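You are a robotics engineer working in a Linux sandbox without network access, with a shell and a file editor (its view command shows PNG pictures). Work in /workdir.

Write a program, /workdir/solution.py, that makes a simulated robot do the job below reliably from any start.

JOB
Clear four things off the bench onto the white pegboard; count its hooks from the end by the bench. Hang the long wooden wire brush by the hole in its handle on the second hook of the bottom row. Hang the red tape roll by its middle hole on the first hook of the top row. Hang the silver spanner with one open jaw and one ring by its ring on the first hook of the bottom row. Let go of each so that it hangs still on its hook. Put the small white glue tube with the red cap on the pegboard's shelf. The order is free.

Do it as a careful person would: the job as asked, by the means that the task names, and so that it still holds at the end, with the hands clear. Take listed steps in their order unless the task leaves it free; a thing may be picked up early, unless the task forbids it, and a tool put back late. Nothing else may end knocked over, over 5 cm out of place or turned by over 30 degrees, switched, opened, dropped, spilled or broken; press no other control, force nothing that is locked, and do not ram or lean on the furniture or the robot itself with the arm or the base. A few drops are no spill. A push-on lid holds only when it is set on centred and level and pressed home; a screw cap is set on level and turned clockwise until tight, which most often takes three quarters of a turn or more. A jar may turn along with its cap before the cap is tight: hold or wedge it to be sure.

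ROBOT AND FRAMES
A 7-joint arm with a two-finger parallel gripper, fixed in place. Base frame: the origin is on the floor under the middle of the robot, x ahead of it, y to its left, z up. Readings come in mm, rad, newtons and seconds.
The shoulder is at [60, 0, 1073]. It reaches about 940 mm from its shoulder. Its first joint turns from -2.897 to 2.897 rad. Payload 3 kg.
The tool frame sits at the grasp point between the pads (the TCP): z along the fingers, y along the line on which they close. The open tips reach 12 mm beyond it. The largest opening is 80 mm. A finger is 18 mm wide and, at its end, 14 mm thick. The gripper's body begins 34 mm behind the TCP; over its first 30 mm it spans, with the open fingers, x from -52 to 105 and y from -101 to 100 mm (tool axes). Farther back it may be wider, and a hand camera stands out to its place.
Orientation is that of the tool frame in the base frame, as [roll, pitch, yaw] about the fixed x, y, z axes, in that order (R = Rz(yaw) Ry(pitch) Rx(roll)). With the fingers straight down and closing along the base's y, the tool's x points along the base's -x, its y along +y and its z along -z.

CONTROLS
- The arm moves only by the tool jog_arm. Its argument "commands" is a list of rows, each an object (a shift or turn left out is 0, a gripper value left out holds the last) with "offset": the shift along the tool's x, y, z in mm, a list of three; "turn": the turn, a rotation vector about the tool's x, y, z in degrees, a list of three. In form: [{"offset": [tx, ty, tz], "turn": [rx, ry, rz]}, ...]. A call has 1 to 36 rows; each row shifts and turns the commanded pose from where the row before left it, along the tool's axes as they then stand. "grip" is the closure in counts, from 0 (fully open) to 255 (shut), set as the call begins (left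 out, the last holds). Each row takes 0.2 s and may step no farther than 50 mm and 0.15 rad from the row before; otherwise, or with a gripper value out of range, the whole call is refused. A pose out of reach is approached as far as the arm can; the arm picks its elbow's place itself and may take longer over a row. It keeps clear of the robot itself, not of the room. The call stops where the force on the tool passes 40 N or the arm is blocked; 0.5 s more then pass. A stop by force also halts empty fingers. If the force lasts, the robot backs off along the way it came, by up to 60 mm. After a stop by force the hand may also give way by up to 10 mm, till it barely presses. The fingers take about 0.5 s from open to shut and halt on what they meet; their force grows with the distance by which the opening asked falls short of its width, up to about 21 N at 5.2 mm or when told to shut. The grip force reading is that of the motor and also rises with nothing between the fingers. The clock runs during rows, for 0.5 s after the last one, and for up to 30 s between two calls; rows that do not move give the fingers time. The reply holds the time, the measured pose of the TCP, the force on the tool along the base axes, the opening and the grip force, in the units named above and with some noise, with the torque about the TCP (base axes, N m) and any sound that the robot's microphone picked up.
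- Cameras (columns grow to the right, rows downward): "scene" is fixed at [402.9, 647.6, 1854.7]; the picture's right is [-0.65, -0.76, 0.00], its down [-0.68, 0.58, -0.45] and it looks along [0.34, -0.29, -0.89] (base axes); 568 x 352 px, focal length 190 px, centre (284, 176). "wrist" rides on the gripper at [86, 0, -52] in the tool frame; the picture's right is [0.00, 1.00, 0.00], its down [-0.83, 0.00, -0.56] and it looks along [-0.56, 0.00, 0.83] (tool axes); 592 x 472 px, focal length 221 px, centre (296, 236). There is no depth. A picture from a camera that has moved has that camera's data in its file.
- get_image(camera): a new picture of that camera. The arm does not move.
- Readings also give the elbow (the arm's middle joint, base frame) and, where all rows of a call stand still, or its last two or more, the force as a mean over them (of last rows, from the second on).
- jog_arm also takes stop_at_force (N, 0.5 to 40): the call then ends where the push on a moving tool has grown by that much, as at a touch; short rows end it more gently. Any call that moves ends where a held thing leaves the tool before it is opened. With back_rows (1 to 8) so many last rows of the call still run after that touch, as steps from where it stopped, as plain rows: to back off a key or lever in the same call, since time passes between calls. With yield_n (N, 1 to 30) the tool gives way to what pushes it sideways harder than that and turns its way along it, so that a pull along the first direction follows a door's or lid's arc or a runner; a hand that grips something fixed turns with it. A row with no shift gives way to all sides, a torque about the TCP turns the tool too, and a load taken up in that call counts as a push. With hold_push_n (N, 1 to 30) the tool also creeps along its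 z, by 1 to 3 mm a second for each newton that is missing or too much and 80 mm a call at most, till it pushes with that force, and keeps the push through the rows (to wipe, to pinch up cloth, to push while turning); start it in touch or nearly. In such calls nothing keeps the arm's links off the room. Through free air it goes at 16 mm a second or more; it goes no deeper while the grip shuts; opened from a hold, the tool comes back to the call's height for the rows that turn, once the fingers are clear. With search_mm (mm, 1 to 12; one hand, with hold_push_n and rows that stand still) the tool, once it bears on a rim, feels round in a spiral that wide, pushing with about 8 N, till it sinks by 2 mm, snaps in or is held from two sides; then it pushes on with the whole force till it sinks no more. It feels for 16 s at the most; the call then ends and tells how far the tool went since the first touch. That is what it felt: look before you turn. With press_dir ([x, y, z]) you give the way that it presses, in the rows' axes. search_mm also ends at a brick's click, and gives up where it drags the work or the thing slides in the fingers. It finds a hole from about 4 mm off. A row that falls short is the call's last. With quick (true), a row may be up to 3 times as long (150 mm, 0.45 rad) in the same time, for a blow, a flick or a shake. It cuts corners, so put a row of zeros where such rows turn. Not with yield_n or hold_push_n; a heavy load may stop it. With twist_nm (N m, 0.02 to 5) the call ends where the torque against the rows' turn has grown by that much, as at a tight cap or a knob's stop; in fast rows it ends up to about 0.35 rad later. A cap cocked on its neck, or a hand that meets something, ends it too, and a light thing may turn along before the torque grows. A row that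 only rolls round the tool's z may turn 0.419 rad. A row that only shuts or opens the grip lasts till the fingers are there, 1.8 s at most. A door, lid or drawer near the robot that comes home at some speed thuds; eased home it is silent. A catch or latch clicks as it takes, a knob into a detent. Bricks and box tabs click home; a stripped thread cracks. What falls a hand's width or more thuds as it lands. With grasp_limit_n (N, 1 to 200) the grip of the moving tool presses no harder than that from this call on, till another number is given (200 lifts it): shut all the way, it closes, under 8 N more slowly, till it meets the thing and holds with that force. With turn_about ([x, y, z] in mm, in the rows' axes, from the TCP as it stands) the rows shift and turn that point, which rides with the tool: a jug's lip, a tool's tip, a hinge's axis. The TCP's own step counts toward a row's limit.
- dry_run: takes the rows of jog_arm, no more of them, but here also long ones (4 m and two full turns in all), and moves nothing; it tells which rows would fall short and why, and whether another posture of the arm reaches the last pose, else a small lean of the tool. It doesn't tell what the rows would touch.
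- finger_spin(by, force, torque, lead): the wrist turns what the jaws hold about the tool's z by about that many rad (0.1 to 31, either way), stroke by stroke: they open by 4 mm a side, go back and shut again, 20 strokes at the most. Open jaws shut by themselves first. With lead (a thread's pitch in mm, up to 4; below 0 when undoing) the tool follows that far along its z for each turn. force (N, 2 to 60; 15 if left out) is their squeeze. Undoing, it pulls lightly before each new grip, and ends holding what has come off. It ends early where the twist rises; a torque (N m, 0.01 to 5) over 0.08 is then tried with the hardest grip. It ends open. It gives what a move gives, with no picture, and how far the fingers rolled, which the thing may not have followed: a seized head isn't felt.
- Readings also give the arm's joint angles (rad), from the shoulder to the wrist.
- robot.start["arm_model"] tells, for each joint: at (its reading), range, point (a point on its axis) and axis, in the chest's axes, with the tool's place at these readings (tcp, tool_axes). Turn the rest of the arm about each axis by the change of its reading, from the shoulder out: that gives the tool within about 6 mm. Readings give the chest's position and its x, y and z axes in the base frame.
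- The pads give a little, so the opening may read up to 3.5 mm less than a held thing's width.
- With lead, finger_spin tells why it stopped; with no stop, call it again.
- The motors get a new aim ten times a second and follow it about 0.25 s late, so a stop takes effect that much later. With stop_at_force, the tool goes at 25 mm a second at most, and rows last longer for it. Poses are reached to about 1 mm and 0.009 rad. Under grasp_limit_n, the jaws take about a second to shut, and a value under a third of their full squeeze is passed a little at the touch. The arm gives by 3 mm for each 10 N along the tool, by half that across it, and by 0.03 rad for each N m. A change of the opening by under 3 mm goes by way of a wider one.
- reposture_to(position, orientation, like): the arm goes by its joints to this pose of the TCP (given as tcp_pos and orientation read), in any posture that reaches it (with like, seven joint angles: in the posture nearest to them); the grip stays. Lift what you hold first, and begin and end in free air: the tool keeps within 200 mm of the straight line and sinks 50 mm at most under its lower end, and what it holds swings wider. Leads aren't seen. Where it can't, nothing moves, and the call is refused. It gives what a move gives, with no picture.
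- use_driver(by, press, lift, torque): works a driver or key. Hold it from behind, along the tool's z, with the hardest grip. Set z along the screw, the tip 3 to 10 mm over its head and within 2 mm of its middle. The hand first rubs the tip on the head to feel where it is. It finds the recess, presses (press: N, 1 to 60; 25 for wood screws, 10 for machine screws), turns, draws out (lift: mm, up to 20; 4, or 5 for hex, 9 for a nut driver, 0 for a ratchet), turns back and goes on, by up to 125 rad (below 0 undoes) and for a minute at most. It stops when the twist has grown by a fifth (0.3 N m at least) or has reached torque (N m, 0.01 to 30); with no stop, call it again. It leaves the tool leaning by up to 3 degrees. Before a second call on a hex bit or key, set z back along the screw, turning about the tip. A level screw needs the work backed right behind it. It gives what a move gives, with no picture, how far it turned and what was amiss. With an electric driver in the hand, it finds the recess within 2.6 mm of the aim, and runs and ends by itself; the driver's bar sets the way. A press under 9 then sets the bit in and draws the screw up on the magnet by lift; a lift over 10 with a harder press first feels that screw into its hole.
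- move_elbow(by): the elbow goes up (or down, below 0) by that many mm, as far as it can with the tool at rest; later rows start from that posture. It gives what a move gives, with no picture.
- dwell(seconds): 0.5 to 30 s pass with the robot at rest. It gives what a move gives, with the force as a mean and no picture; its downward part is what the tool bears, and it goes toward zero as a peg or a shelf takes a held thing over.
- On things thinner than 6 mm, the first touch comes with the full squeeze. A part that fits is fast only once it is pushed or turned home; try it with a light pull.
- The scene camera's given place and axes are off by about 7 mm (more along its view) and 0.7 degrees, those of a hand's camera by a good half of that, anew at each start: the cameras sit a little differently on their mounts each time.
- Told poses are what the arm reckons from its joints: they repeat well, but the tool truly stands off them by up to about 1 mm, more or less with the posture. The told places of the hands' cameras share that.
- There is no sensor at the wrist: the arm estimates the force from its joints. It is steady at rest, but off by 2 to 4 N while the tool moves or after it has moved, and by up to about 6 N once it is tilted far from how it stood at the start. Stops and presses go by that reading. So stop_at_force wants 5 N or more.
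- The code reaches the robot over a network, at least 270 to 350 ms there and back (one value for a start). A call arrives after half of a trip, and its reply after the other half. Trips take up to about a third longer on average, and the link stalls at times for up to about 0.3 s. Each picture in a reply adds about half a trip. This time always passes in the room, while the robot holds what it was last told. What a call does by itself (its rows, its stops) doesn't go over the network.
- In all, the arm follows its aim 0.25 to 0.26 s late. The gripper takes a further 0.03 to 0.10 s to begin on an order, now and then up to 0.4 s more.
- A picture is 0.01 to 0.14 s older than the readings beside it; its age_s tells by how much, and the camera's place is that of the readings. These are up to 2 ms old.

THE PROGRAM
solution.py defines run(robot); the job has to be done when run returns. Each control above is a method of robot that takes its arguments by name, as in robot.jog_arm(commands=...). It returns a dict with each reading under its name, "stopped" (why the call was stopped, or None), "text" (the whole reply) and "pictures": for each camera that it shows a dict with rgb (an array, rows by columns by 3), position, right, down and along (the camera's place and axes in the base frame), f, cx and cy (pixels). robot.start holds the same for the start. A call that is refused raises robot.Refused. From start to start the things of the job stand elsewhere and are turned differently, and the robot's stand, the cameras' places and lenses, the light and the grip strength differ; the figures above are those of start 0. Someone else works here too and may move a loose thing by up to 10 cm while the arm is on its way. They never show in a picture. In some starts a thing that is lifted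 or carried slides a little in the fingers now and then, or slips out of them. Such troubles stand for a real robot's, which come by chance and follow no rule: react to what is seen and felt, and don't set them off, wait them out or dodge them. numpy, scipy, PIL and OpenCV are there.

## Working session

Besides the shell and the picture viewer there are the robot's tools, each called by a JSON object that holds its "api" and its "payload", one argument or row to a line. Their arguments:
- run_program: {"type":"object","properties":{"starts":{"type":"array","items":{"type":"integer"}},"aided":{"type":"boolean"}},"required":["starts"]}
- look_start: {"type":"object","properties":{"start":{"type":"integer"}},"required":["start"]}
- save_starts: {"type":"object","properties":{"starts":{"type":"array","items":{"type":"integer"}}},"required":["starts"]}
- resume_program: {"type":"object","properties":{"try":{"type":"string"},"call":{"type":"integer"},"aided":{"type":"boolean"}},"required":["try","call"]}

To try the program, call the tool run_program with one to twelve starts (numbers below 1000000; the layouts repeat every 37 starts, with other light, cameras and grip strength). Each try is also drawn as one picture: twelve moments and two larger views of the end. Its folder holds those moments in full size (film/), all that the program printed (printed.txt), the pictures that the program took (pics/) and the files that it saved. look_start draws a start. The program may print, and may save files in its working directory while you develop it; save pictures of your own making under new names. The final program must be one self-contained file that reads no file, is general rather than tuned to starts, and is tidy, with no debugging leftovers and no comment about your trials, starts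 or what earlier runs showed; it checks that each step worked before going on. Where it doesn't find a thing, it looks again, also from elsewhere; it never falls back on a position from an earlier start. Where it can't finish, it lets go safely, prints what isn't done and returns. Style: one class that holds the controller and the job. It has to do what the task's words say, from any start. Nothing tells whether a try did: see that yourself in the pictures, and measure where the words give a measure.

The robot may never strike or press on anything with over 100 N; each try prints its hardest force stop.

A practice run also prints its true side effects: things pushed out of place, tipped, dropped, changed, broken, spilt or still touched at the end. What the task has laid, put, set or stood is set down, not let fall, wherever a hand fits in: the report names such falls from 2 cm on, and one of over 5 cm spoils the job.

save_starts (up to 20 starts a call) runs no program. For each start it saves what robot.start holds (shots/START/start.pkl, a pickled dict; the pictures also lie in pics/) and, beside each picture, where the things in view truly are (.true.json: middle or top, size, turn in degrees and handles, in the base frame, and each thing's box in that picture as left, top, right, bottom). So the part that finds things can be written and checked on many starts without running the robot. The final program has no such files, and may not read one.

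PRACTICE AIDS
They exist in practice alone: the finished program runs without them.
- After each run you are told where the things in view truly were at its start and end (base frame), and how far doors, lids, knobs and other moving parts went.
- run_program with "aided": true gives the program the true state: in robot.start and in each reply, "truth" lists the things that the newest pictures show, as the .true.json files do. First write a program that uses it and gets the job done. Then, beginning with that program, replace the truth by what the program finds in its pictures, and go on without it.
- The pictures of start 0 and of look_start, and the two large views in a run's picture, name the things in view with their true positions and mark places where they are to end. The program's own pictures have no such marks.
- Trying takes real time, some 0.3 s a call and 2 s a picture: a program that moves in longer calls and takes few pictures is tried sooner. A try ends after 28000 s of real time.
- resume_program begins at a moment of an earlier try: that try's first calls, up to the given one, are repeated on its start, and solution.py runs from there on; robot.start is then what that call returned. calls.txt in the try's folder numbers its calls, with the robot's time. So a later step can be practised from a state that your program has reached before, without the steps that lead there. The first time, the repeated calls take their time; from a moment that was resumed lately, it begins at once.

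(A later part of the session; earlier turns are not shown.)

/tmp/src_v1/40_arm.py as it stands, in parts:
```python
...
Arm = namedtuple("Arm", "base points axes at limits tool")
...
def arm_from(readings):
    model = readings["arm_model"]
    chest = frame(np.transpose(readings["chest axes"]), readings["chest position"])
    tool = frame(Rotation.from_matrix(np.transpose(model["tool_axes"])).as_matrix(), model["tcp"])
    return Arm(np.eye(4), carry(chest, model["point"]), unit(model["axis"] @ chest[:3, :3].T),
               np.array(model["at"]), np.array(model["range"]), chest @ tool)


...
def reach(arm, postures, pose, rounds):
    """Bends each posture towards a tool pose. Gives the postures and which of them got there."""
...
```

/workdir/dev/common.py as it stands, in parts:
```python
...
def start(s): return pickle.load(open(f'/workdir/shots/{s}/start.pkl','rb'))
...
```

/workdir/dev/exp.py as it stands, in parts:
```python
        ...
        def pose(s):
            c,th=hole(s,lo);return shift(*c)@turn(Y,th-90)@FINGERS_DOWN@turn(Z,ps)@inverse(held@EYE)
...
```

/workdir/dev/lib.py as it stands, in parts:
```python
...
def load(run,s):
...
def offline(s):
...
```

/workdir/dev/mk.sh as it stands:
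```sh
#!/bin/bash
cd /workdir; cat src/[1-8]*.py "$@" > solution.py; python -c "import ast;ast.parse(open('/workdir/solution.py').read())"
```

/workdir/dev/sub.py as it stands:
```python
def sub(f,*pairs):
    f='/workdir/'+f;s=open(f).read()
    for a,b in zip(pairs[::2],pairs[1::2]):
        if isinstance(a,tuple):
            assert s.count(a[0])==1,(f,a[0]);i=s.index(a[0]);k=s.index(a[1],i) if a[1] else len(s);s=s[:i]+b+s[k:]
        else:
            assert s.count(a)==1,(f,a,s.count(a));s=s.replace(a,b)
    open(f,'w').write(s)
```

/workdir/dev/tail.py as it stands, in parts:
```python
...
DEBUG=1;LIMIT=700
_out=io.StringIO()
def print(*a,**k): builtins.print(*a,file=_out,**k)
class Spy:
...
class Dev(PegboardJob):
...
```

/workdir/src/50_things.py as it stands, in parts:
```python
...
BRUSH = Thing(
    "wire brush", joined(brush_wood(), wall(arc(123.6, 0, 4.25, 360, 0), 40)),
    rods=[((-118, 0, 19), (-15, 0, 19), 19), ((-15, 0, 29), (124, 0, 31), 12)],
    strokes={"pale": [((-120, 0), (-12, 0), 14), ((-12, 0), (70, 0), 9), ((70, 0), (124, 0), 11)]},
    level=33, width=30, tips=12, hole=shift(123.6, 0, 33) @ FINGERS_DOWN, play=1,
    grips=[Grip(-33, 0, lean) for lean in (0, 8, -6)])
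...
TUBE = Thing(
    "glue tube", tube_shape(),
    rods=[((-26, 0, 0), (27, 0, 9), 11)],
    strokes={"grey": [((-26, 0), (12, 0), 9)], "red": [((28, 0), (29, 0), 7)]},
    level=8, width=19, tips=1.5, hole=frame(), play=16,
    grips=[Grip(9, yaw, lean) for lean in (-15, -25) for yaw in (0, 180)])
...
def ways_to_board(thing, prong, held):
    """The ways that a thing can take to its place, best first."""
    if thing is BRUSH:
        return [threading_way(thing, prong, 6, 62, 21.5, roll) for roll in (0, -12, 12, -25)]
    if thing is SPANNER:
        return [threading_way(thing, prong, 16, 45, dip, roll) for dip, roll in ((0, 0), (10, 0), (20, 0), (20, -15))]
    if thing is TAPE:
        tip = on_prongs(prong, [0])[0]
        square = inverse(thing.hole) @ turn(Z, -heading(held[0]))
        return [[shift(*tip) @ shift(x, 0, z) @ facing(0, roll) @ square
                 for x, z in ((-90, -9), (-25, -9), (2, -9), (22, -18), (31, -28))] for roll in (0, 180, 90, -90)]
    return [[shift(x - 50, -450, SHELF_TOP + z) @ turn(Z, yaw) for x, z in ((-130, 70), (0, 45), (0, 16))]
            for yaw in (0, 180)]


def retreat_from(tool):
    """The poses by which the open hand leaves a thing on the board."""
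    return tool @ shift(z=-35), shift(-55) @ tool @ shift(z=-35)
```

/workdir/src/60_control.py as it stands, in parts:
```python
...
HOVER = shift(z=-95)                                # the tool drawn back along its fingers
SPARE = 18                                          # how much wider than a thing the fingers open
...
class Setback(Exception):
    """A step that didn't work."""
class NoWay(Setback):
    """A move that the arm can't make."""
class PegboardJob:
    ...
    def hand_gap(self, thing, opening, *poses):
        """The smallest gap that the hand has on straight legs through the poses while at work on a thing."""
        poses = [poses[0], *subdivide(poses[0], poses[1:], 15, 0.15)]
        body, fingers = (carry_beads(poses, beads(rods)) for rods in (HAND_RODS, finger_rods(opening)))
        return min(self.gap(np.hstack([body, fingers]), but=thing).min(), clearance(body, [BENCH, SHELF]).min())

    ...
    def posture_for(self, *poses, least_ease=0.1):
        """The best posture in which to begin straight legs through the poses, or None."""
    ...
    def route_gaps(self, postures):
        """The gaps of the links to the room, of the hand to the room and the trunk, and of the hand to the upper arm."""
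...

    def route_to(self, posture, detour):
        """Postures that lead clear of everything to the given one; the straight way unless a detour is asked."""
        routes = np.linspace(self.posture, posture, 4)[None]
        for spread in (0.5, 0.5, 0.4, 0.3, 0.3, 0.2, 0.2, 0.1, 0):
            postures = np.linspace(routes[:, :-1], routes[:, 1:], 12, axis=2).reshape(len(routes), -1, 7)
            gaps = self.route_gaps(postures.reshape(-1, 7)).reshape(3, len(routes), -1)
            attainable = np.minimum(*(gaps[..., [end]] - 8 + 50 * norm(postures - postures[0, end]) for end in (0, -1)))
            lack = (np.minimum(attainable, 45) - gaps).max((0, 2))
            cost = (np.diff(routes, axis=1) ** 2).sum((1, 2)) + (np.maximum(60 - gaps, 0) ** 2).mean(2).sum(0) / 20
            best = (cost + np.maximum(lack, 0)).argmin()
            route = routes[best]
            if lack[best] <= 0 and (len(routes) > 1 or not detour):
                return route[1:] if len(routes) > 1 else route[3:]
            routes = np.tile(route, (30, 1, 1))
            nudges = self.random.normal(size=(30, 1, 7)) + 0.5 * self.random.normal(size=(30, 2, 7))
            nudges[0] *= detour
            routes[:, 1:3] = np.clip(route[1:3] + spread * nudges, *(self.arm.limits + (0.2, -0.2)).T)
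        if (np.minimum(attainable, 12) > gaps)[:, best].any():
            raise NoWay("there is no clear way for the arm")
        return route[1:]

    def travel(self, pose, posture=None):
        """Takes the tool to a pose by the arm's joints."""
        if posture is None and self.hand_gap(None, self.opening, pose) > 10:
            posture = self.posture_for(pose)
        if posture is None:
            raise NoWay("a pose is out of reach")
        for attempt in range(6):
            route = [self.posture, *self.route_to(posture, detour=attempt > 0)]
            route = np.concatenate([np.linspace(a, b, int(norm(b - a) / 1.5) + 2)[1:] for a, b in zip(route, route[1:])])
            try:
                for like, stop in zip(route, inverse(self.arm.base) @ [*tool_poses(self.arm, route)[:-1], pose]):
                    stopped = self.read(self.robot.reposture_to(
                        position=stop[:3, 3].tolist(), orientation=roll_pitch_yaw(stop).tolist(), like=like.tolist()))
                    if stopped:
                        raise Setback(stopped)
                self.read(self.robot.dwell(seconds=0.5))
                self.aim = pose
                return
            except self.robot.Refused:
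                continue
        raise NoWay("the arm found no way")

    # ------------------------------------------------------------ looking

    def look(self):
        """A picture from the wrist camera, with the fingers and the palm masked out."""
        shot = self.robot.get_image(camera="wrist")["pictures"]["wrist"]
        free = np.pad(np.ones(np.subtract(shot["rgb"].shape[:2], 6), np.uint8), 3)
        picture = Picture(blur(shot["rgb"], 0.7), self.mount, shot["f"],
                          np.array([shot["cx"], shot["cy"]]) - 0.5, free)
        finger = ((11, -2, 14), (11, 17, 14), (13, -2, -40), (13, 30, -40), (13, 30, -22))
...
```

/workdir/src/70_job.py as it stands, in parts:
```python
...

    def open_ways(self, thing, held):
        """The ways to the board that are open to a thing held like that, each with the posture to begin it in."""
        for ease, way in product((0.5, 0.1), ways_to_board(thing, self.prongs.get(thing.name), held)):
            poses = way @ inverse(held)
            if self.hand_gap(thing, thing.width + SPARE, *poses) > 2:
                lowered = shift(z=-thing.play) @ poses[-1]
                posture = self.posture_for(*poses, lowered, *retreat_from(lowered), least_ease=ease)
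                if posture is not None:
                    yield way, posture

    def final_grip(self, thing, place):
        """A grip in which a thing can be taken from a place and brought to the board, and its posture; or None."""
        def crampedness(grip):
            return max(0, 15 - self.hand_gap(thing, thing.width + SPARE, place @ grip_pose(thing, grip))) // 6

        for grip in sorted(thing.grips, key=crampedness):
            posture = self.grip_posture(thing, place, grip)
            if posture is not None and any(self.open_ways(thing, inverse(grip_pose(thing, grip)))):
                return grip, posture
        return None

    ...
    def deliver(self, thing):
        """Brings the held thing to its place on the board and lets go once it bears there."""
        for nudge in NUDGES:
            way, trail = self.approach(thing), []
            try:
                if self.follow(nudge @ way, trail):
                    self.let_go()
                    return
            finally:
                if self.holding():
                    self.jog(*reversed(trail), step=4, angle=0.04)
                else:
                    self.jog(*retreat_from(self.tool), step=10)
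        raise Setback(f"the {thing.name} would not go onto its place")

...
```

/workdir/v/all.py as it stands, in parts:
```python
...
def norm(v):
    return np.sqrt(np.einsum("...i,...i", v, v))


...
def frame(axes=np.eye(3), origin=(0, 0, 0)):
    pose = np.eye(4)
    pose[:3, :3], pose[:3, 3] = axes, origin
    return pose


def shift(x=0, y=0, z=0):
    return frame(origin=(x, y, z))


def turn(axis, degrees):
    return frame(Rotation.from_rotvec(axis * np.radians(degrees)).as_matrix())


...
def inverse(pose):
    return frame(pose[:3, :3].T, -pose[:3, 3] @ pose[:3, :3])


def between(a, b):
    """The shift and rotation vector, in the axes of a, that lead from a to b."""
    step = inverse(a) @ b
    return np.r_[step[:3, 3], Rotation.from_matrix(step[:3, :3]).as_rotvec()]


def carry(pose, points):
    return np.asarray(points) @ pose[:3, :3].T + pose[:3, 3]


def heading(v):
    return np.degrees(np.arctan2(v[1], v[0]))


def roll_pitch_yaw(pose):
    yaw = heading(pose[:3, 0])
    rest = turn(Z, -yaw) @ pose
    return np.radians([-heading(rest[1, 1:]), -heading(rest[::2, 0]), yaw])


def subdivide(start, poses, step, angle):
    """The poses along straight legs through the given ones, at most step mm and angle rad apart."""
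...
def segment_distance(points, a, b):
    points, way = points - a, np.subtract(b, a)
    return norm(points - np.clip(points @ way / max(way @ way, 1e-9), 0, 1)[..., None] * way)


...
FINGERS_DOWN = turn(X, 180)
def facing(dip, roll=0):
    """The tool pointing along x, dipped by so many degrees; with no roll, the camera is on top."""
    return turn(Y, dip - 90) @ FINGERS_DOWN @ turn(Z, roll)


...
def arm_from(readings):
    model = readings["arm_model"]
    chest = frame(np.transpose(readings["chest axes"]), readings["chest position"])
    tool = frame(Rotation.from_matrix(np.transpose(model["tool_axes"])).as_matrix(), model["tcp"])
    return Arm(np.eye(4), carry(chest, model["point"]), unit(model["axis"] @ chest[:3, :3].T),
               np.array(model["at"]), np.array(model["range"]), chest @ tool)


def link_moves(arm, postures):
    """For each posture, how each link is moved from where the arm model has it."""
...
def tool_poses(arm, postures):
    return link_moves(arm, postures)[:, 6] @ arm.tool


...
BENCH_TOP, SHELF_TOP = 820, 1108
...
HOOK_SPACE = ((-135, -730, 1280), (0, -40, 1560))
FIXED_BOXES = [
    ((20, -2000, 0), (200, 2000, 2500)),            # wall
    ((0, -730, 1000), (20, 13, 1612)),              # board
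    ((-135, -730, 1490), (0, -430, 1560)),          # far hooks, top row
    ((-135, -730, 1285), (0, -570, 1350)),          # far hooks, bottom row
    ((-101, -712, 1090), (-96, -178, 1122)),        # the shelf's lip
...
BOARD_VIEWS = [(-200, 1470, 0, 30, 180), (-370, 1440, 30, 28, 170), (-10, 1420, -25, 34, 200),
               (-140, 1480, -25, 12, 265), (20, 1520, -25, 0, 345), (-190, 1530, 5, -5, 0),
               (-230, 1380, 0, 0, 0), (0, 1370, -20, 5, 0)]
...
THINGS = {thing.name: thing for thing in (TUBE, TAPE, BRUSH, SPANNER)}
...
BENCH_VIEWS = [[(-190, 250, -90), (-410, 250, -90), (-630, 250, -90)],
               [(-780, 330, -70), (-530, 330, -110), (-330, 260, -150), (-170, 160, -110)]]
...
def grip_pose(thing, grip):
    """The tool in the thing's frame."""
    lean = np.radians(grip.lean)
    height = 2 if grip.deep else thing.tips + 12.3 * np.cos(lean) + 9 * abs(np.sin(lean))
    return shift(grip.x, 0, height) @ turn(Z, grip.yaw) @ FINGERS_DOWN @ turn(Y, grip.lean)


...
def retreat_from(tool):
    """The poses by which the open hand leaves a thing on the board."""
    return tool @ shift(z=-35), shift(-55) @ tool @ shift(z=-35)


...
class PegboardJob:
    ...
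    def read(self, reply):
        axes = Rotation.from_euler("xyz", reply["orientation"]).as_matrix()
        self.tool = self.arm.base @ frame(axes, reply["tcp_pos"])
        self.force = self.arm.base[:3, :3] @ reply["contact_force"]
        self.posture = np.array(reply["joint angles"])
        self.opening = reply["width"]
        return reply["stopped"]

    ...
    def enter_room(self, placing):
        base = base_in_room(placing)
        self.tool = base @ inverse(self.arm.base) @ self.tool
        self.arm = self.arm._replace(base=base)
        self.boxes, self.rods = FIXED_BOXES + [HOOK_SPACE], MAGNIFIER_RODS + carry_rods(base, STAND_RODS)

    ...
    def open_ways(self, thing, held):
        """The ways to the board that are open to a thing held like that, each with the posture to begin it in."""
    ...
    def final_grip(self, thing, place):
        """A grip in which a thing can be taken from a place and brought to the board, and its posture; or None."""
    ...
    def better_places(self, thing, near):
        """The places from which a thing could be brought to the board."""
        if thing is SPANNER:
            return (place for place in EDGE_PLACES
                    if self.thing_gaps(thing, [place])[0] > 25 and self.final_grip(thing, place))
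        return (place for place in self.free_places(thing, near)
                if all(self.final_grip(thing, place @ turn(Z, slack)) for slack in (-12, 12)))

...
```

```bash
cd /workdir && cat > dev/t16.py <<'E'
exec(open('/workdir/dev/lib.py').read())
R=[]
for d in sorted(glob.glob(f'/workdir/runs/{int(sys.argv[1]):03d}_*')):
  s=int(d.split('start')[1]);L=pickle.load(open(d+'/log.pkl','rb'));j=offline(s%37);j.lying={}
  def dev(a,b):
    P=tool_poses(j.arm,np.linspace(a,b,20))[:,:3,3];return segment_distance(P,P[0],P[-1]).max(),min(P[0,2],P[-1,2])-P[:,2].min()
  for n,(name,k,o) in enumerate(L['calls']):
    if isinstance(o,str): print(s,n,'REF',prev,np.array(k['like']),np.round(dev(prev,k['like'])),o[-70:]);continue
    if 'joint angles' not in o: continue
    q=np.array(o['joint angles'])
    if 'like' in k and not o['stopped']:
        like=np.array(k['like']);R.append((s,n,norm(q-like),norm(like-prev),*dev(prev,like),*dev(prev,q),o['time_s']-t,abs(q-prev).max()))
        if R[-1][2]>float(sys.argv[2]): print(np.array(R[-1]),prev,like)
    prev=q;t=o['time_s']
R=np.array(R);print(len(R),np.percentile(R[:,2],[50,90,99,100]))
if len(sys.argv)>3: print(R[R[:,4].argsort(),1:])
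E
python dev/t16.py 22 9 1 | sed 's/  */ /g'
```

```text
30 [0.05 0.88 2.82 3.06]
[[ 44. 0.01 1. 9.15 0. 9.19 0. 2.1 0.72]
 [ 43. 0.09 0.99 10.76 0. 11.47 0. 4.9 0.72]
 [ 34. 0.11 0.81 11.4 0. 11.31 0. 1.9 0.61]
 [ 50. 0.07 0.52 12.53 0. 12.7 0. 2.2 0.32]
 [ 3. 0.02 0.69 15.26 0. 14.96 0. 2.7 0.53]
 [ 15. 0.1 1.16 15.73 0. 15.89 0. 2.1 0.76]
 [ 47. 0.02 0.77 16.54 0. 16.43 0. 3.4 0.55]
 [ 12. 0.01 0.86 17.58 0. 17.36 0. 2.5 0.41]
 [ 13. 0.02 0.86 18.64 0. 18.53 0. 1.7 0.4 ]
 [ 35. 0.02 0.95 19.43 0. 19.47 0. 2.1 0.63]
 [ 16. 0.01 1.15 20.57 0. 20.62 0. 2.1 0.78]
 [ 33. 0.07 1.04 28.09 0. 26.51 0. 3.5 0.58]
 [ 14. 0.25 1.16 30.57 0. 29.49 0. 2.4 0.78]
 [ 9. 0.01 0.8 37.91 0. 37.95 0. 1.9 0.59]
 [ 27. 0.01 0.93 38.71 0. 38.53 0. 2.2 0.54]
 [ 28. 0.01 0.93 41.75 0.17 41.53 0.17 2. 0.54]
 [ 30. 0.02 1.43 43.28 0. 43.92 0. 2.4 0.82]
 [ 38. 0.05 1.06 52.05 0. 51.38 0. 2.9 0.63]
 [ 21. 0.07 1.1 52.7 0. 52.6 0. 2.8 0.62]
 [ 22. 0.07 1.02 55.53 0. 54.99 0. 2.9 0.66]
 [ 29. 0.05 1.35 72.18 0. 72.76 0. 2.5 0.82]
 [ 23. 0.05 1.14 73.66 0. 73.02 0. 2.8 0.94]
 [ 24. 0.13 1.15 77.88 0. 80.83 0. 2.8 0.96]
 [ 19. 0.78 1.26 79. 0. 82.33 0. 4.1 1.13]
 [ 39. 2.24 0.95 89.56 0. 151.99 0. 3.9 2.12]
 [ 8. 0.01 2.94 120.39 9.55 120.55 9.83 4. 1.96]
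 [ 6. 1.78 1.43 136.88 0. 176.06 25.5 4.4 1.87]
 [ 7. 3.06 1.95 154.09 0. 66.24 0. 2.9 1.14]
 [ 20. 0.51 1.42 180.13 0. 154.66 0. 3. 1.08]
 [ 40. 0.01 2.66 239.55 0. 240.32 0. 3.5 1.74]]
```

```bash
cd /workdir && cat > dev/exp3.py <<'E'

def run(robot):
    j=Dev(Spy(robot));j.enter_room([-810,-194,0]);j.boxes=FIXED_BOXES+[HOOK_SPACE]
    def go(like):
        stop=inverse(j.arm.base)@tool_poses(j.arm,like[None])[0]
        with suppress(robot.Refused):
            j.read(j.robot.reposture_to(position=stop[:3, 3].tolist(), orientation=roll_pitch_yaw(stop).tolist(), like=like.tolist()))
    j.read(j.robot.dwell(seconds=.5))
    H=[0.13,-0.67,-0.01,2.12,-0.18,0.65,0.2]
    try:
      for goal in (H,[0.11,-1.24,-0.98,1.89,0.57,0.37,0.52],[0.,-1.3,-0.4,1.44,0.47,0.37,0.02],[0.38,-0.92,-0.45,1.54,-0.16,0.85,1.65],H,[0.63,-0.67,0.01,1.72,-1.92,0.,-1.83],[0.52,-1.15,-0.16,1.28,-1.59,0.46,-1.48],H):
        for q in np.linspace(j.posture,goal,int(norm(j.posture-goal)/.3)+2)[1:]: go(q)
    except Exception: print('!!',traceback.format_exc()[-600:])
    pickle.dump(dict(calls=j.robot.calls,base=j.arm.base),open('log.pkl','wb'))
    open('out.txt','w').write(_out.getvalue()+j.robot.last['text'])
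E
dev/mk.sh dev/tail.py dev/exp3.py
```

```text
(no output)
```

{"api": "run_program", "payload": {
  "starts": [3],
  "aided": true
}}

```text
start 3: the program ran to its end; ended at 80 s after 54 calls; force stops 0; side effects: none; picture: runs/023_start3/film.png
truly, at the start (base frame, mm): wire brush middle [331.0, 358.0, 840.0], turned -166.0 degrees; bottom second pegboard hook top [759.0, -136.0, 1303.0], turned -90.0 degrees; insulating tape roll middle [668.0, 529.0, 829.0], turned -152.0 degrees; top left pegboard hook top [753.0, 118.0, 1507.0], turned -90.0 degrees; spanner middle [556.0, 436.0, 824.0], turned -180.0 degrees; bottom left pegboard hook top [776.0, 118.0, 1302.0], turned -90.0 degrees; glue tube middle [466.0, 519.0, 826.0], turned -176.0 degrees; pegboard shelf top [760.0, -250.0, 1108.0], turned -90.0 degrees
truly, at the end (base frame, mm): wire brush middle [331.0, 358.0, 840.0], turned -166.0 degrees; bottom second pegboard hook top [759.0, -136.0, 1303.0], turned -90.0 degrees; insulating tape roll middle [668.0, 529.0, 829.0], turned -152.0 degrees; top left pegboard hook top [753.0, 118.0, 1507.0], turned -90.0 degrees; spanner middle [556.0, 436.0, 824.0], turned -180.0 degrees; bottom left pegboard hook top [776.0, 118.0, 1302.0], turned -90.0 degrees; glue tube middle [466.0, 519.0, 826.0], turned -176.0 degrees; pegboard shelf top [760.0, -250.0, 1108.0], turned -90.0 degrees
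```

```bash
cd /workdir && ls runs | tail -2; cat runs/023_start3/out.txt | head -20 | cut -c1-200; python dev/t16.py 23 0.08 | sed 's/  */ /g'
```

```text
022_start9
023_start3
time_s: 80.0
tcp_pos: [520.0, 43.3, 1473.0]
orientation: [3.131, 1.05, 3.129]
contact_force: [-0.3, -2.0, 1.7]
torque: [0.15, 0.18, 0.12]
width: 79.9
grasp_force: 0.0
joint angles: [0.141, -0.672, -0.019, 2.119, -0.192, 0.656, 0.213]
elbow: [-70.0, -20.0, 1372.0]
chest position: [0.1, -0.1, 1073.2]
chest axes: [[1.0, 0.0, 0.0], [0.0, 1.0, 0.0], [0.0, 0.0, 1.0]]
[ 3. 10. 1.78 0.29 6.5 0. 48.3 1.07 3.5 1.28] [ 0.11 -1.13 -0.78 1.94 0.42 0.43 0.46] [ 0.11 -1.24 -0.98 1.89 0.57 0.37 0.52]
[ 3. 12. 0.19 0.25 2.78 0. 1.1 0. 1.2 0.11] [-0.47 -0.53 -0.97 1.76 1.5 0.99 0.13] [-0.4 -0.64 -0.88 1.7 1.35 0.91 0.1 ]
[ 3. 43. 0.09 0.25 5.62 0. 6.03 0. 1.3 0.12] [ 0.53 -0.91 -0.07 1.5 -1.7 0.2 -1.68] [ 0.54 -1.03 -0.11 1.39 -1.67 0.34 -1.57]
53 [0.03 0.08 0.95 1.78]
```

```bash
cd /workdir && cat > /tmp/a.py <<'E'
exec(open('/workdir/dev/lib.py').read())
print(start(9)['arm_model'])
for run,s in ((22,9),):
  L=pickle.load(open(f'/workdir/runs/0{run}_start{s}/log.pkl','rb'));arm=arm_from(start(s));R=[]
  for n,(name,k,o) in enumerate(L['calls']):
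    if 'like' in k and not o['stopped']:
        q=np.array(o['joint angles']);T=frame(Rotation.from_euler('xyz',o['orientation']).as_matrix(),o['tcp_pos'])
        e=between(tool_poses(arm,q[None])[0],T);R.append((norm(q-k['like']),norm(e[:3]),1000*norm(e[3:]),norm(T[:3,3]-k['position'])))
  R=np.array(sorted(R));print(R.T)
M=link_moves(arm,np.zeros((1,7)))[0]
for k in range(7): print(carry(M[k],arm.points[k]),M[k][:3,:3]@arm.axes[k])
print(M[6]@arm.tool)
E
python /tmp/a.py | sed 's/  */ /g'
```

```text
{'at': [-0.02793, -0.10071, -0.0658, 1.57882, -0.00681, 1.66312, -0.0946], 'range': [[-2.86234, 2.86234], [-1.72788, 1.72788], [-2.86234, 2.86234], [0.10472, 3.03687], [-2.86234, 2.86234], [-0.57596, 3.12414], [-3.64774, 2.07694]], 'point': [[60.0, 0.0, 0.0], [60.0, 0.0, 0.0], [28.2, 0.9, 314.4], [110.0, -6.8, 322.7], [483.0, -42.6, 440.3], [483.0, -42.6, 440.3], [570.6, -50.8, 333.3]], 'axis': [[0.0, 0.0, 1.0], [0.0279, 0.9996, 0.0], [-0.1005, 0.0028, 0.9949], [0.0933, 0.9956, 0.0066], [0.9913, -0.0935, 0.0923], [0.0939, 0.9956, -0.0002], [0.0001, -0.0002, -1.0]], 'slides': [False, False, False, False, False, False, False], 'tcp': [570.7, -50.9, 233.3], 'tool_axes': [[-1.0, -0.0005, -0.0001], [-0.0005, 1.0, -0.0002], [0.0001, -0.0002, -1.0]]}
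[[0.01 0.01 0.01 0.01 0.01 0.01 0.01 0.01 0.02 0.02 0.02 0.02 0.02 0.05 0.05 0.05 0.07 0.07 0.07 0.07 0.09 0.1 0.11 0.13 0.25 0.51 0.78 1.78 2.24 3.06]
 [0.79 0.52 0.66 0.5 0.57 0.86 0.83 0.69 0.95 0.36 0.15 0.93 1.16 1.3 0.41 0.6 0.48 0.55 0.75 0.57 0.63 0.59 0.57 0.52 0.24 0.46 0.7 0.77 0.65 0.69]
 [1.68 1.59 2.33 1.26 3.14 2.48 1.11 0.74 2.43 1.7 2.35 1.28 1.67 3.06 1.5 1.55 0.64 1.17 1.53 1.01 1.31 0.97 2.01 2.58 1.91 1.06 1.55 1.37 2.31 1.13]
 [0.84 0.29 0.89 0.31 0.36 1.04 0.61 0.65 1.02 1.06 0.61 0.46 0.32 0.45 0.62 0.46 0.14 0.94 0.19 0.62 0.61 0.67 0.44 0.52 0.5 0.57 1.27 0.5 0.6 0.61]]
[ 59.9 -0.1 1073. ] [0. 0. 1.]
[ 59.9 -0.1 1073. ] [-0. 1. 0.]
[ 59.86 -0.09 1389.01] [-0. -0. 1.]
[ 142.44 -0.07 1389.02] [ 0. 1. -0.]
[ 59.94 -0.13 1772.99] [0. 0. 1.]
[ 59.94 -0.13 1772.99] [ 0. 1. -0.]
[ -28.03 -0.03 1880. ] [0. 0. 1.]
[[ 1. -0. 0. -28.12]
 [ 0. 1. 0. -0.11]
 [ -0. -0. 1. 1980. ]
 [ 0. 0. 0. 1. ]]
```

```bash
cd /workdir && cat > /tmp/a.py <<'E'
exec(open('/workdir/dev/lib.py').read())
L=pickle.load(open(f'/workdir/runs/023_start3/log.pkl','rb'))
print(np.array([(np.array(o['joint angles'])-k['like'])[0] for name,k,o in L['calls'] if 'like' in k]))
print(np.diff([o['time_s'] for name,k,o in L['calls']]))
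for name,k,o in L['calls'][8:14]: print(np.array(k['like']),np.array(o['joint angles']),o['elbow'])
E
python /tmp/a.py | sed 's/  */ /g'
```

```text
[-0.03 -0. -0. -0.01 -0.01 -0.01 -0.01 -0.01 0. -0.67 0.01 -0.11 0.02 0.01 -0.03 0. -0. -0. -0. -0.01 -0.02 -0.02 -0.03 -0.04 0.01 -0.03 0.01 -0.02 -0. -0.01 -0.03
 -0.01 -0.01 -0.01 -0.02 -0.03 -0.02 0.02 -0.06 -0.04 -0.01 -0.03 -0.05 -0.04 -0.03 0. 0.01 -0.02 0. -0.01 0. -0.01 0.01]
[1.3 1.4 1.5 1.3 1.4 1.4 2.2 1.5 1.4 3.5 1.5 1.2 1.5 1.4 1.3 1.4 1.4 1.5 2.1 1.4 1.4 1.4 1.4 1.5 1.5 1.5 1.3 1.6 1.3 1.5 1.5 1.3 1.4 1.3 1.5 1.4 2.2 1.3 1.3 1.4 1.3 1.3 1.3 1.5 2. 1.3 1.4
 1.4 1.3 1.3 1.3 1.3 1.5]
[ 0.11 -1.01 -0.59 1.98 0.28 0.48 0.39] [ 0.1 -1.01 -0.59 1.98 0.28 0.49 0.38] [-165.0, -70.1, 1299.9]
[ 0.11 -1.13 -0.78 1.94 0.42 0.43 0.45] [ 0.11 -1.13 -0.78 1.94 0.42 0.43 0.46] [-192.0, -87.0, 1260.8]
[ 0.11 -1.24 -0.98 1.89 0.57 0.37 0.52] [-0.56 -0.38 -1.07 1.81 1.7 1.12 0.14] [-46.9, -18.0, 1381.1]
[-0.48 -0.51 -0.98 1.75 1.52 1.01 0.12] [-0.47 -0.53 -0.97 1.76 1.5 0.99 0.13] [-77.2, -7.1, 1370.0]
[-0.4 -0.64 -0.88 1.7 1.35 0.91 0.1 ] [-0.51 -0.57 -0.86 1.7 1.44 0.99 0.09] [-79.0, 6.9, 1368.0]
[-0.32 -0.78 -0.78 1.65 1.17 0.8 0.09] [-0.3 -0.78 -0.79 1.65 1.15 0.79 0.1 ] [-131.1, -1.0, 1337.8]
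```

```bash
cd /workdir && python - <<'E'
exec(open('dev/sub.py').read())
sub('src/60_control.py',('    def route_to(self','    # ------------------------------------------------------------ looking'),'''    def route_to(self, posture, detour):
        """Postures that lead clear of everything to the given one, on as short a way as is found.
        With detour, the way is drawn aside at random by about that many rad."""
        straight = np.linspace(self.posture, posture, 4)
        wanted = straight + np.outer((0, 1, 1, 0), detour * self.random.normal(size=7))
        routes = wanted[None].copy()
        for count in range(12):
            routes[:, 1:3] = np.clip(routes[:, 1:3], *(self.arm.limits + (0.15, -0.15)).T)
            postures = np.linspace(routes[:, :-1], routes[:, 1:], 12, axis=2).reshape(len(routes), -1, 7)
            gaps = self.route_gaps(postures.reshape(-1, 7)).reshape(3, len(routes), -1)
            attainable = np.minimum(*(gaps[..., [end]] - 8 + 50 * norm(postures - postures[0, end]) for end in (0, -1)))
            lack = np.maximum(np.minimum(attainable, 45) - gaps, 0)
            best = (norm(routes - wanted).sum(1) + lack.max((0, 2)) + lack.mean(2).sum(0)).argmin()
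            route = routes[best]
            if count % 4 == 0 and not lack[best].any():
                break
            routes = wanted + (route - wanted) * np.minimum(self.random.uniform(0.5, 1.5, (30, 1, 1)), 1)
            nudges = self.random.normal(size=(30, 1, 7)) + 0.5 * self.random.normal(size=(30, 2, 7))
            routes[:, 1:3] += np.geomspace(0.02, 0.2 + 0.03 * count, 30)[:, None, None] * nudges
            routes[0] = route
        if (np.minimum(attainable, 12) > gaps)[:, best].any():
            raise NoWay("there is no clear way for the arm")
        corners = route if count or detour else route[::3]
        return np.concatenate([np.linspace(a, b, int(norm(b - a) / 0.8) + 2)[1:] for a, b in zip(corners, corners[1:])])

    def go_by(self, route, pose):
        """Goes through the postures of a route that ends at a pose. Tells whether the arm kept to them."""
        for like, stop in zip(route, inverse(self.arm.base) @ [*tool_poses(self.arm, route)[:-1], pose]):
            try:
                stopped = self.read(self.robot.reposture_to(
                    position=stop[:3, 3].tolist(), orientation=roll_pitch_yaw(stop).tolist(), like=like.tolist()))
            except self.robot.Refused:
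                return False
            if stopped:
                raise Setback(stopped)
            if norm(self.posture - like) > 0.4:
                if DEBUG: print("!! MISS", norm(self.posture - like))
                return False
        return True

    def travel(self, pose, posture=None):
        """Takes the tool to a pose by the arm's joints."""
        if posture is None and self.hand_gap(None, self.opening, pose) > 10:
            posture = self.posture_for(pose)
        if posture is None:
            raise NoWay("a pose is out of reach")
        for detour in (0, 0.05, 0.1, 0.15, 0.2, 0.25):
            if self.go_by(self.route_to(posture, detour), pose):
                self.read(self.robot.dwell(seconds=0.5))
                self.aim = pose
                return
        raise NoWay("the arm found no way")

''')
sub('src/40_arm.py','''               np.array(model["at"]), np.array(model["range"]), chest @ tool)''','''               np.array(model["at"]), limits, chest @ tool)''',
'''    return Arm(np.eye(4), carry(chest''','''    limits = np.array(model["range"])
    limits[2] = -1.7, 1.7       # keeps the elbow up
    return Arm(np.eye(4), carry(chest''')
E
cat > dev/t17.py <<'E'
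# offline: whole sequence of travels
exec(open('/workdir/dev/lib.py').read())
import time
for s in eval(sys.argv[1]):
    j=offline(s);o=f'{s:2}';t=time.time();Q=[]
    def go_by(route,pose):
        global o
        r=np.vstack([j.posture,route]);a=norm(np.diff(r,axis=0)).sum();b=norm(r[0]-r[-1]);o+=f' {b:.1f}'+(f'+{a-b:.1f}' if a-b>.2 else '');j.posture=route[-1];Q.extend(route);return True
    j.go_by=go_by;j.read=lambda r:None;j.robot.dwell=lambda seconds:None
    def tr(*a):
        global o
        try: j.travel(*a);return True
        except NoWay as e: o+=' X'+str(e)[0]
    def jog(*ps):
        q=j.posture[None]
        for p in subdivide(tool_poses(j.arm,q)[0],ps,20,.1): q,_=reach(j.arm,q,p,3)
        j.posture=q[0]
    j.posture=np.array([-0.13,-1.,0.04,2.1,-0.1,1.18,0.16]);j.boxes=FIXED_BOXES+[HOOK_SPACE]
    for y,z,yaw,dip,roll in BOARD_VIEWS: tr(shift(-190, y, z) @ turn(Z, yaw) @ facing(dip, roll))
    j.boxes=FIXED_BOXES
    for th in THINGS.values():
        o+=' |'
        for x,y,yaw in BENCH_VIEWS[0][::2]: tr(shift(x, y, BENCH_TOP + 290) @ turn(Z, yaw) @ FINGERS_DOWN)
        place=j.lying[th.name];g=j.final_grip(th,place)
        if not g:
            place=next(j.better_places(th,place),None)
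            if place is None: o+=' NONE';continue
            g=j.final_grip(th,place)
        j.opening=th.width+SPARE;tr(place@grip_pose(th,g[0])@HOVER,g[1]);del j.lying[th.name]
        j.thing,j.held,j.opening=th,inverse(grip_pose(th,g[0])),th.width;o+=' '+th.name[:2]
        for way,q in islice(j.open_ways(th,j.held),4):
            if tr(way[0]@inverse(j.held),q):
                P=way@inverse(j.held);jog(*P,*retreat_from(P[-1]));j.placed[th.name]=way[-1]
                if len(sys.argv)>2: print(th.name,q,j.posture)
                break
        j.thing=None
    Q=np.array(Q);print(o,'n',len(Q),'q2 %.2f q3 %.2f'%(Q[:,1].min(),abs(Q[:,2]).max()),round(time.time()-t),flush=True)
E
(python dev/t17.py '(0,1,3,4,5,7,8)' > v/o1 &  python dev/t17.py '(9,10,24,26,27,34)' > v/o2; wait); sort -n v/o1 v/o2
```

```text
Traceback (most recent call last):
  File "/workdir/dev/t17.py", line 19, in <module>
    for y,z,yaw,dip,roll in BOARD_VIEWS: tr(shift(-190, y, z) @ turn(Z, yaw) @ facing(dip, roll))
                                         ~~^^^^^^^^^^^^^^^^^^^^^^^^^^^^^^^^^^^^^^^^^^^^^^^^^^^^^^
  File "/workdir/dev/t17.py", line 12, in tr
    try: j.travel(*a);return True
         ~~~~~~~~^^^^
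  File "/workdir/v/all.py", line 908, in travel
    if self.go_by(self.route_to(posture, detour), pose):
                  ~~~~~~~~~~~~~^^^^^^^^^^^^^^^^^
  File "/workdir/v/all.py", line 875, in route_to
    if count % 4 == 0 and not lack[best].any():
                              ~~~~^^^^^^
IndexError: index 14 is out of bounds for axis 0 with size 3
Traceback (most recent call last):
  File "/workdir/dev/t17.py", line 19, in <module>
    for y,z,yaw,dip,roll in BOARD_VIEWS: tr(shift(-190, y, z) @ turn(Z, yaw) @ facing(dip, roll))
                                         ~~^^^^^^^^^^^^^^^^^^^^^^^^^^^^^^^^^^^^^^^^^^^^^^^^^^^^^^
  File "/workdir/dev/t17.py", line 12, in tr
    try: j.travel(*a);return True
         ~~~~~~~~^^^^
  File "/workdir/v/all.py", line 908, in travel
    if self.go_by(self.route_to(posture, detour), pose):
                  ~~~~~~~~~~~~~^^^^^^^^^^^^^^^^^
  File "/workdir/v/all.py", line 875, in route_to
    if count % 4 == 0 and not lack[best].any():
                              ~~~~^^^^^^
IndexError: index 7 is out of bounds for axis 0 with size 3
```

```bash
cd /workdir && sed -i 's/not lack\[best\].any()/not lack[:, best].any()/' src/60_control.py && (python dev/t17.py '(0,1,3,4,5,7,8)' > v/o1 &  python dev/t17.py '(9,10,24,26,27,34)' > v/o2; wait); sort -n v/o1 v/o2
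```

```text
 0 0.8 1.7 3.2 2.3+0.5 4.2+1.3 1.5 1.4 1.3 | 2.1 1.4 1.0 gl 1.6 | 1.1+1.1 1.4 2.9 ta 4.6 | 2.3 1.4 0.9 wi 3.8 | 3.5 1.4 1.3 sp 1.8 n 84 q2 -1.29 q3 1.07 14
 1 0.7 1.6 3.2 2.7+1.1 4.4+0.4 1.6 1.4 1.5 | 2.0 1.2 1.1 gl 1.7 | 1.5+0.8 1.3 1.1 ta 2.8 | 2.3 1.3 0.9 wi 3.7 | 3.4 1.3 1.1 sp 1.8 n 81 q2 -1.37 q3 0.97 13
 3 0.9 1.8 3.3 2.4 4.1+0.3 2.3 1.1 1.2 | 2.3 1.6 1.8 gl 2.2 | 1.1+1.0 1.6 1.5 ta 2.8 | 2.3 1.6 2.2 wi 2.0 | 3.7 1.6 1.3 sp 1.9 n 83 q2 -1.24 q3 1.11 12
 4 0.9 1.8 3.2 2.6 4.3 1.7 1.2 1.4 | 2.1 1.5 1.9 gl 2.0+0.4 | 1.4+0.9 1.5 1.4 ta 3.0 | 2.3 1.5 1.8 wi 4.5 | 3.6 1.6 1.2 sp 1.8 n 87 q2 -1.19 q3 0.96 11
 5 0.7 1.7 3.1 2.5+2.1 4.4+1.6 1.4 1.3 1.4 | 2.0 1.3 2.8 gl 2.8+0.6 | 1.1+0.8 1.4 1.8 ta 1.8 | 2.3 1.3 0.8 wi 3.1 | 3.2+0.3 1.3 1.3 sp 2.1 n 85 q2 -1.30 q3 0.81 11
 7 0.6 1.6 3.3 5.3 1.6 1.6 0.7 1.4 | 1.9 1.0 3.0 gl 3.2+0.4 | 1.6+1.5 1.0 1.1 ta 2.7 | 2.2 1.0 0.5 wi 3.3 | 3.3+0.3 1.0 1.2 sp 1.9 n 83 q2 -1.35 q3 0.90 11
 8 0.9 1.4 3.0 5.5 1.5 1.4 0.6 1.4 | 2.1 1.1 1.3 gl 2.4 | 2.2+1.6 1.1 2.0 ta 1.8 | 2.5 1.1 3.6 wi 2.4 | 3.9 1.1 1.1 sp 1.8 n 89 q2 -1.35 q3 0.95 12
 9 0.7 1.7 3.1 2.6+0.9 4.5+1.7 1.4 1.2 1.4 | 2.0 1.2 2.9 gl 3.0+0.4 | 1.3+0.9 1.2 1.1 ta 2.3 | 2.3 1.2 1.4 wi 4.3 | 3.3 1.3 1.2 sp 1.8 n 89 q2 -1.36 q3 0.76 14
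10 1.0 1.5 2.6 2.4+1.3 4.3+0.2 1.4+0.3 0.6 1.3 | 2.0 1.1 2.4 gl 2.5+0.8 | 1.4+0.8 1.1 1.2 ta 2.9 | 2.4 1.1 0.6 wi 3.7 | 3.6 1.1 1.3 sp 1.9 n 84 q2 -1.51 q3 0.93 12
24 1.1 2.0 3.4+0.3 2.6 4.1 2.5 1.2 1.2 | 2.3 1.6 1.7 gl 2.2 | 1.0+1.7 1.6 1.7 ta 1.7 | 2.3 1.6 1.0 wi 2.8 | 3.6 1.7 1.4 sp 3.0 n 88 q2 -1.24 q3 1.15 10
26 0.5 1.5 3.4 5.3 1.6 1.5 0.6 1.5 | 1.9 2.1 1.9 gl 3.2+0.2 | 1.4+1.5 2.0 2.1 ta 2.3 | 2.2 1.8 1.3 wi | 1.9 1.6 1.5 sp 2.5 n 85 q2 -1.42 q3 1.10 15
27 1.0 1.9 3.3 2.6 4.2 2.3 1.2 1.2 | 2.3 1.7 3.4 gl 3.3+1.1 | 1.3+1.8 1.7 1.6 ta 2.7 | 2.4 1.7 4.2 wi 1.9 | 3.8 1.7 1.3 sp 1.9 n 97 q2 -1.49 q3 1.40 12
34 0.9 1.7 2.9 2.7 4.3 1.8 0.7 1.2 | 2.1 1.3 1.0 gl 1.4 | 1.3+1.1 1.3 1.1 ta 2.5 | 2.2 1.3 1.4 wi 4.2 | 3.3 1.3 1.2 sp 1.8 n 80 q2 -1.14 q3 0.81 10
```

```bash
cd /workdir && cat > /tmp/a.py <<'E'
exec(open('/workdir/dev/lib.py').read())
J=[offline(s) for s in (0,9,24,8,26)]
for j in J: j.boxes=FIXED_BOXES+[HOOK_SPACE];j.posture=np.array([-0.13,-1.,0.04,2.1,-0.1,1.18,0.16])
V=BOARD_VIEWS if len(sys.argv)<2 else eval(sys.argv[1])
for y,z,yaw,dip,roll in V:
    T=shift(-190, y, z) @ turn(Z, yaw) @ facing(dip, roll);C=T@j.mount
    print((y,z,yaw,dip,roll),C[:3,3].round(),round(heading(C[:3,2])),round(np.degrees(np.arcsin(-C[2,2]))),round(j.hand_gap(None,80,T)),end=' ')
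    for j in J:
        q=j.posture_for(T)
        if q is not None: print(q[4:].round(1),end='');j.posture=q
        else: print('None',end='')
    print()
E
python /tmp/a.py | sed 's/  */ /g'; echo; python /tmp/a.py '[(-10,1420,-25,34,200),(-200,1470,0,30,180),(-370,1440,30,28,170),(-190,1480,35,12,95),(-230,1380,0,0,0),(-190,1530,5,-5,0),(20,1520,-25,0,345),(0,1370,-20,5,0)]'| sed 's/  */ /g'; python dev/t17.py '(8,26)' 1
```

```text
(-200, 1470, 0, 30, 180) [-278. -200. 1422.] 0 -4 41 [-0. 0.6 -0. ][-0.2 0.7 0.2][-0.2 0.6 0. ][-0.4 0.9 0.7][-0.2 0.9 0.2]
(-370, 1440, 30, 28, 170) [-257. -426. 1390.] 36 -6 16 [ 0.7 1. -1.3][ 0.6 0.9 -1.2][ 0.9 1.2 -1.4][ 0. 0.8 -0.5][ 0.5 1.1 -1.1]
(-10, 1420, -25, 34, 200) [-257. 54. 1383.] -36 1 59 [-0.7 1. 1.4][-0.7 1.2 1.5][-0.7 1. 1.4][-0.7 1.5 1.7][-0.9 1.5 1.7]
(-140, 1480, -25, 12, 265) [-202. -41. 1484.] -59 7 31 [1. 0.6 1.3][1. 0.8 1.4][0.7 0.4 1.4][-1.6 1.8 -3.3][-1.6 1.8 -3.5]
(20, 1520, -25, 0, 345) [-228. 62. 1603.] -35 33 63 [-1.2 0.8 -2. ][-1.3 1.1 -1.9][-1.2 0.7 -2. ][-1.6 1.7 -1.9][-1.6 1.8 -1.9]
(-190, 1530, 5, -5, 0) [-249. -195. 1611.] 5 29 38 [-1.3 -0.2 -2. ][-1.4 -0.1 -1.9][-1.3 -0.2 -2.1][-1.8 1. -1.8][-1.5 0.7 -2.1]
(-230, 1380, 0, 0, 0) [-242. -230. 1465.] 0 34 42 [-2.4 0.1 -1.1][-2.2 0.2 -1.2][-2.4 0.2 -1.3][-1.8 0.8 -1.5][-1.5 0.4 -2. ]
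(0, 1370, -20, 5, 0) [-232. 15. 1460.] -20 39 58 [-1.7 1. -1.4][-1.6 1.1 -1.4][-1.8 0.9 -1.4][-1.5 1.5 -1.4][-1.4 1.4 -1.5]

(-10, 1420, -25, 34, 200) [-257. 54. 1383.] -36 1 59 [-0.5 1. 1.3][-0.7 1.2 1.5][-0.8 1. 1.4][-0.8 1.5 1.7][-0.8 1.5 1.7]
(-200, 1470, 0, 30, 180) [-278. -200. 1422.] 0 -4 41 [-0.1 0.6 0.1][-0.5 0.7 0.4][-0.3 0.6 0.1][-0.6 0.9 0.7][-0.8 1.2 0.7]
(-370, 1440, 30, 28, 170) [-257. -426. 1390.] 36 -6 16 [ 0.7 1. -1.3][ 0.4 0.9 -1.1][ 0.5 1. -1.2][-0. 0.8 -0.5][ 0.3 1.1 -0.9]
(-190, 1480, 35, 12, 95) [-184. -290. 1483.] 69 7 31 [ 0.9 0.6 -2.6][ 0.5 0.4 -2.3][ 0.6 0.5 -2.5][-0.4 0.3 -1.3][ 0.2 0.5 -1.9]
(-230, 1380, 0, 0, 0) [-242. -230. 1465.] 0 34 42 [-2.4 0.1 -1.2][-2.2 0.2 -1.3][-2.4 0.2 -1.3][-1.6 0.5 -1.5][ 2.5 -0.3 0.8]
(-190, 1530, 5, -5, 0) [-249. -195. 1611.] 5 29 38 [-1.6 0. -1.9][-1.5 0. -1.8][-1.6 -0. -2. ][-1.4 0.5 -1.8][-0.3 0.1 -2.8]
(20, 1520, -25, 0, 345) [-228. 62. 1603.] -35 33 63 [-1.5 1.1 -1.9][-1.5 1.2 -1.9][-1.6 1. -1.9][-1.6 1.7 -1.9][-1.4 1.5 -2. ]
(0, 1370, -20, 5, 0) [-232. 15. 1460.] -20 39 58 [-1.6 1. -1.4][-1.5 1. -1.4][-1.8 0.9 -1.4][-1.4 1.5 -1.4][-1.4 1.4 -1.5]
glue tube [ 0.22 -0.83 -0.29  2.52 -0.23  1.17  0.05] [ 0.27 -0.6  -0.34  2.43 -0.21  1.03  0.04]
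tape roll [ 0.91 -0.56  0.04  2.03 -1.48  0.95 -1.69] [ 0.89 -0.51  0.    2.04 -1.53  0.89 -1.63]
wire brush [ 0.7  -1.31 -0.21  2.61 -0.47  1.42 -2.78] [-0.17 -1.02 -0.12  2.95 -1.8  -0.18 -1.73]
spanner [ 0.88 -0.46 -0.    2.17 -0.71  1.   -2.  ] [ 0.69 -0.41  0.13  2.4  -1.82  0.84 -1.05]
 8 0.9 1.4 3.0 5.5 1.5 1.4 0.6 1.4 | 2.1 1.1 1.3 gl 2.4 | 2.2+1.6 1.1 2.0 ta 1.8 | 2.5 1.1 3.6 wi 2.4 | 3.9 1.1 1.1 sp 1.8 n 89 q2 -1.35 q3 0.95 12
glue tube [-0.06 -0.83 -0.44  2.48 -0.24  1.2  -0.35] [ 0.03 -0.63 -0.48  2.41 -0.19  1.07 -0.33]
tape roll [ 0.73 -0.94  0.02  2.21 -0.94  0.92 -2.2 ] [ 0.71 -0.89 -0.03  2.21 -0.98  0.85 -2.18]
spanner [ 0.73 -0.93 -0.04  2.5  -0.61  1.   -2.26] [ 0.18 -0.91  0.23  2.72 -1.92  0.33 -0.99]
26 0.5 1.5 3.4 5.3 1.6 1.5 0.6 1.5 | 1.9 2.1 1.9 gl 3.2+0.2 | 1.4+1.5 2.0 2.1 ta 2.3 | 2.2 1.8 1.3 wi | 1.9 1.6 1.5 sp 2.5 n 85 q2 -1.42 q3 1.10 14
```

```bash
cd /workdir && python - <<'E'
exec(open('dev/sub.py').read())
sub('src/50_things.py',('''


def retreat_from''',None),'\n','shift(x - 50, -450, SHELF_TOP + z)','shift(x - 50, -470, SHELF_TOP + z)','for roll in (0, -12, 12, -25)]','for roll in (0, -12, 12, -22, 22)]')
sub('src/70_job.py','lowered, *retreat_from(lowered), least_ease','lowered, lowered @ shift(z=-25), least_ease','self.jog(*retreat_from(self.tool), step=10)','self.jog(self.tool @ shift(z=-65), step=10)')
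E
cat > /tmp/a.py <<'E'
exec(open('/workdir/dev/lib.py').read())
for s in (26,8,7,10,1,5,24,3):
  j=offline(s);print(s,end=' ')
  for th in (BRUSH,) if s in(26,8,7,10,1,5) else (TUBE,):
    for g in th.grips:
        held=inverse(grip_pose(th,g));r=[]
        for way in ways_to_board(th,j.prongs.get(th.name),held):
            P=way@inverse(held);e=0
            for le in (.1,.3,.5,.7):
                if j.posture_for(*P,P[-1]@shift(z=-25),least_ease=le) is None: break
                e=le
            r.append(e)
        print(g.lean,r,end=' ')
  print()
E
python /tmp/a.py
```

```text
26 0 [0.1, 0.1, 0.1, 0.3, 0.1] 8 [0, 0.1, 0, 0.1, 0] -6 [0.1, 0.1, 0.1, 0.3, 0.1] 
8 0 [0.3, 0.3, 0.5, 0.3, 0.5] 8 [0.3, 0.3, 0.3, 0.3, 0.5] -6 [0.5, 0.5, 0.5, 0.5, 0.5] 
7 0 [0.3, 0.3, 0.3, 0.5, 0.5] 8 [0.3, 0.3, 0.3, 0.5, 0.3] -6 [0.5, 0.5, 0.5, 0.5, 0.5] 
10 0 [0.5, 0.5, 0.5, 0.7, 0.5] 8 [0.5, 0.3, 0.5, 0.5, 0.5] -6 [0.5, 0.7, 0.5, 0.7, 0.5] 
1 0 [0.7, 0.7, 0.7, 0.7, 0.7] 8 [0.7, 0.7, 0.7, 0.7, 0.7] -6 [0.7, 0.7, 0.7, 0.7, 0.7] 
5 0 [0.7, 0.7, 0.7, 0.7, 0.7] 8 [0.7, 0.7, 0.7, 0.7, 0.7] -6 [0.7, 0.7, 0.7, 0.7, 0.7] 
24 -15 [0, 0.1] -15 [0.1, 0] -25 [0, 0.5] -25 [0.3, 0] 
3 -15 [0, 0.1] -15 [0.1, 0] -25 [0, 0.5] -25 [0.3, 0] 
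```

```bash
cd /workdir && python - <<'E'
exec(open('dev/sub.py').read())
sub('src/70_job.py','def open_ways(self, thing, held):','def open_ways(self, thing, held, eases=(0.5, 0.25, 0.05)):','product((0.5, 0.1), ways_to_board','product(eases, ways_to_board',
'for grip in sorted(thing.grips, key=crampedness):','for ease, grip in product((0.25, 0.1), sorted(thing.grips, key=crampedness)):',
'inverse(grip_pose(thing, grip)))):','inverse(grip_pose(thing, grip)), [ease])):')
E
grep -B8 -A3 "sits badly" runs/021_start26/out.txt | sed 's/  */ /g' | cut -c1-260; grep "shows wire" runs/021_start26/out.txt | cut -c1-200;  grep -h -B5 "sunk glue tube -[23]" runs/021_start4/out.txt | sed 's/  */ /g'| cut -c1-200
```

```text
take tape roll [-170.79 400.01] [ 0. 0. -17.09 -0.76 0. -3.05] <48@218> still tape 0.79 [ 0.34 0.03 -0.34] <49@220> still tape 0.75 [ 0.64 0.15 -0.74] 
down [-0.73 -0.03 0.15] [-2.5 -0.5 -1.4] shut 53.7 [-2.4 0. -2. ]
slid 53.7
<50@230> <51@233> <52@237> tape roll 0.71/0.84 0.70/0.84 spanner 0.90/0.77 0.77/0.62 
take tape roll [-219.1 388. ] [ 0. 0. -16.21 0.27 -0.16 2.08] <53@242> still tape 0.72 [-0.05 0.84 -0.17] <54@244> still tape 0.75 [-0.3 0.67 -0.5 ] 
down [0.5 0.39 0.08] [-2.1 -0.1 -1.6] shut 53.6 [-2. 0. -1.]
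[250] refused reposture_to [ 0.61 -0.42 0.31 2.11 -0.87 0.84 -1.36] [ 0.77 -0.94 0.01 2.21 -0.97 0.95 -2.18]
[253] refused reposture_to [ 1.21 -0.14 0.4 2.66 -0.8 1.43 -2.56] [ 0.77 -0.94 0.01 2.21 -0.97 0.95 -2.18]
<55@258> hold [10.34 0.14 2.45 -0.11 0.11 -0. ] 0.59 [-1. -1.7 -2.2] [0.79] <56@260> hold [ 5.62 -0.02 -2.36 -0. 0.02 -0. ] 0.4 [-2. -1.3 -3.7] [0.96] <57@261> hold [-4.85 0.1 -2.35 -0.01 -0.02 0. ] 0.41 [-2. -1.3 -3.7] [0.96] Setback: the tape roll sits badly
<58@275> <59@278> <60@283> tape roll 0.81/0.77 0.81/0.77 spanner 0.90/0.80 0.78/0.62 
take tape roll [-414.59 231.85] [ 0. 0. -14.3 0. 0. 0. ] <61@288> still tape 0.74 [-0.34 -0.04 -0.32] <62@290> still tape 0.73 [-0.06 -0.18 -0.82] 
down [ 0.49 -0.45 -0.2 ] [-1.1 -1. -1.7] shut 54.3 [-0.5 -0.4 -1.6]
<43@195> shows wire brush 0.35 [-23.99  -3.7   -0.69   0.03  -0.17   0.02]
<44@199> shows wire brush 0.9 [ 2.36 -6.13 -2.79  0.01 -0.03  0.06]
take glue tube [-538.15 324.07] [ 9. 0. -15.71 0. -0.26 0. ] <12@68> still glue 0.81 [-0.75 -0.77 0.01] <13@70> still glue 0.7 [-1.17 -0.12 0.05] 
down [ 0.18 -0.55 0.79] [ 1.56 -0.28 0. ] shut 18.2 [ 1.63 -0.35 0.1 ]
lag [-0.44 0.11 0.41]
lag [-0.51 0.04 0.21]
lag [-0.22 -0.38 0.11]
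sunk glue tube -3.4651977595456174
```

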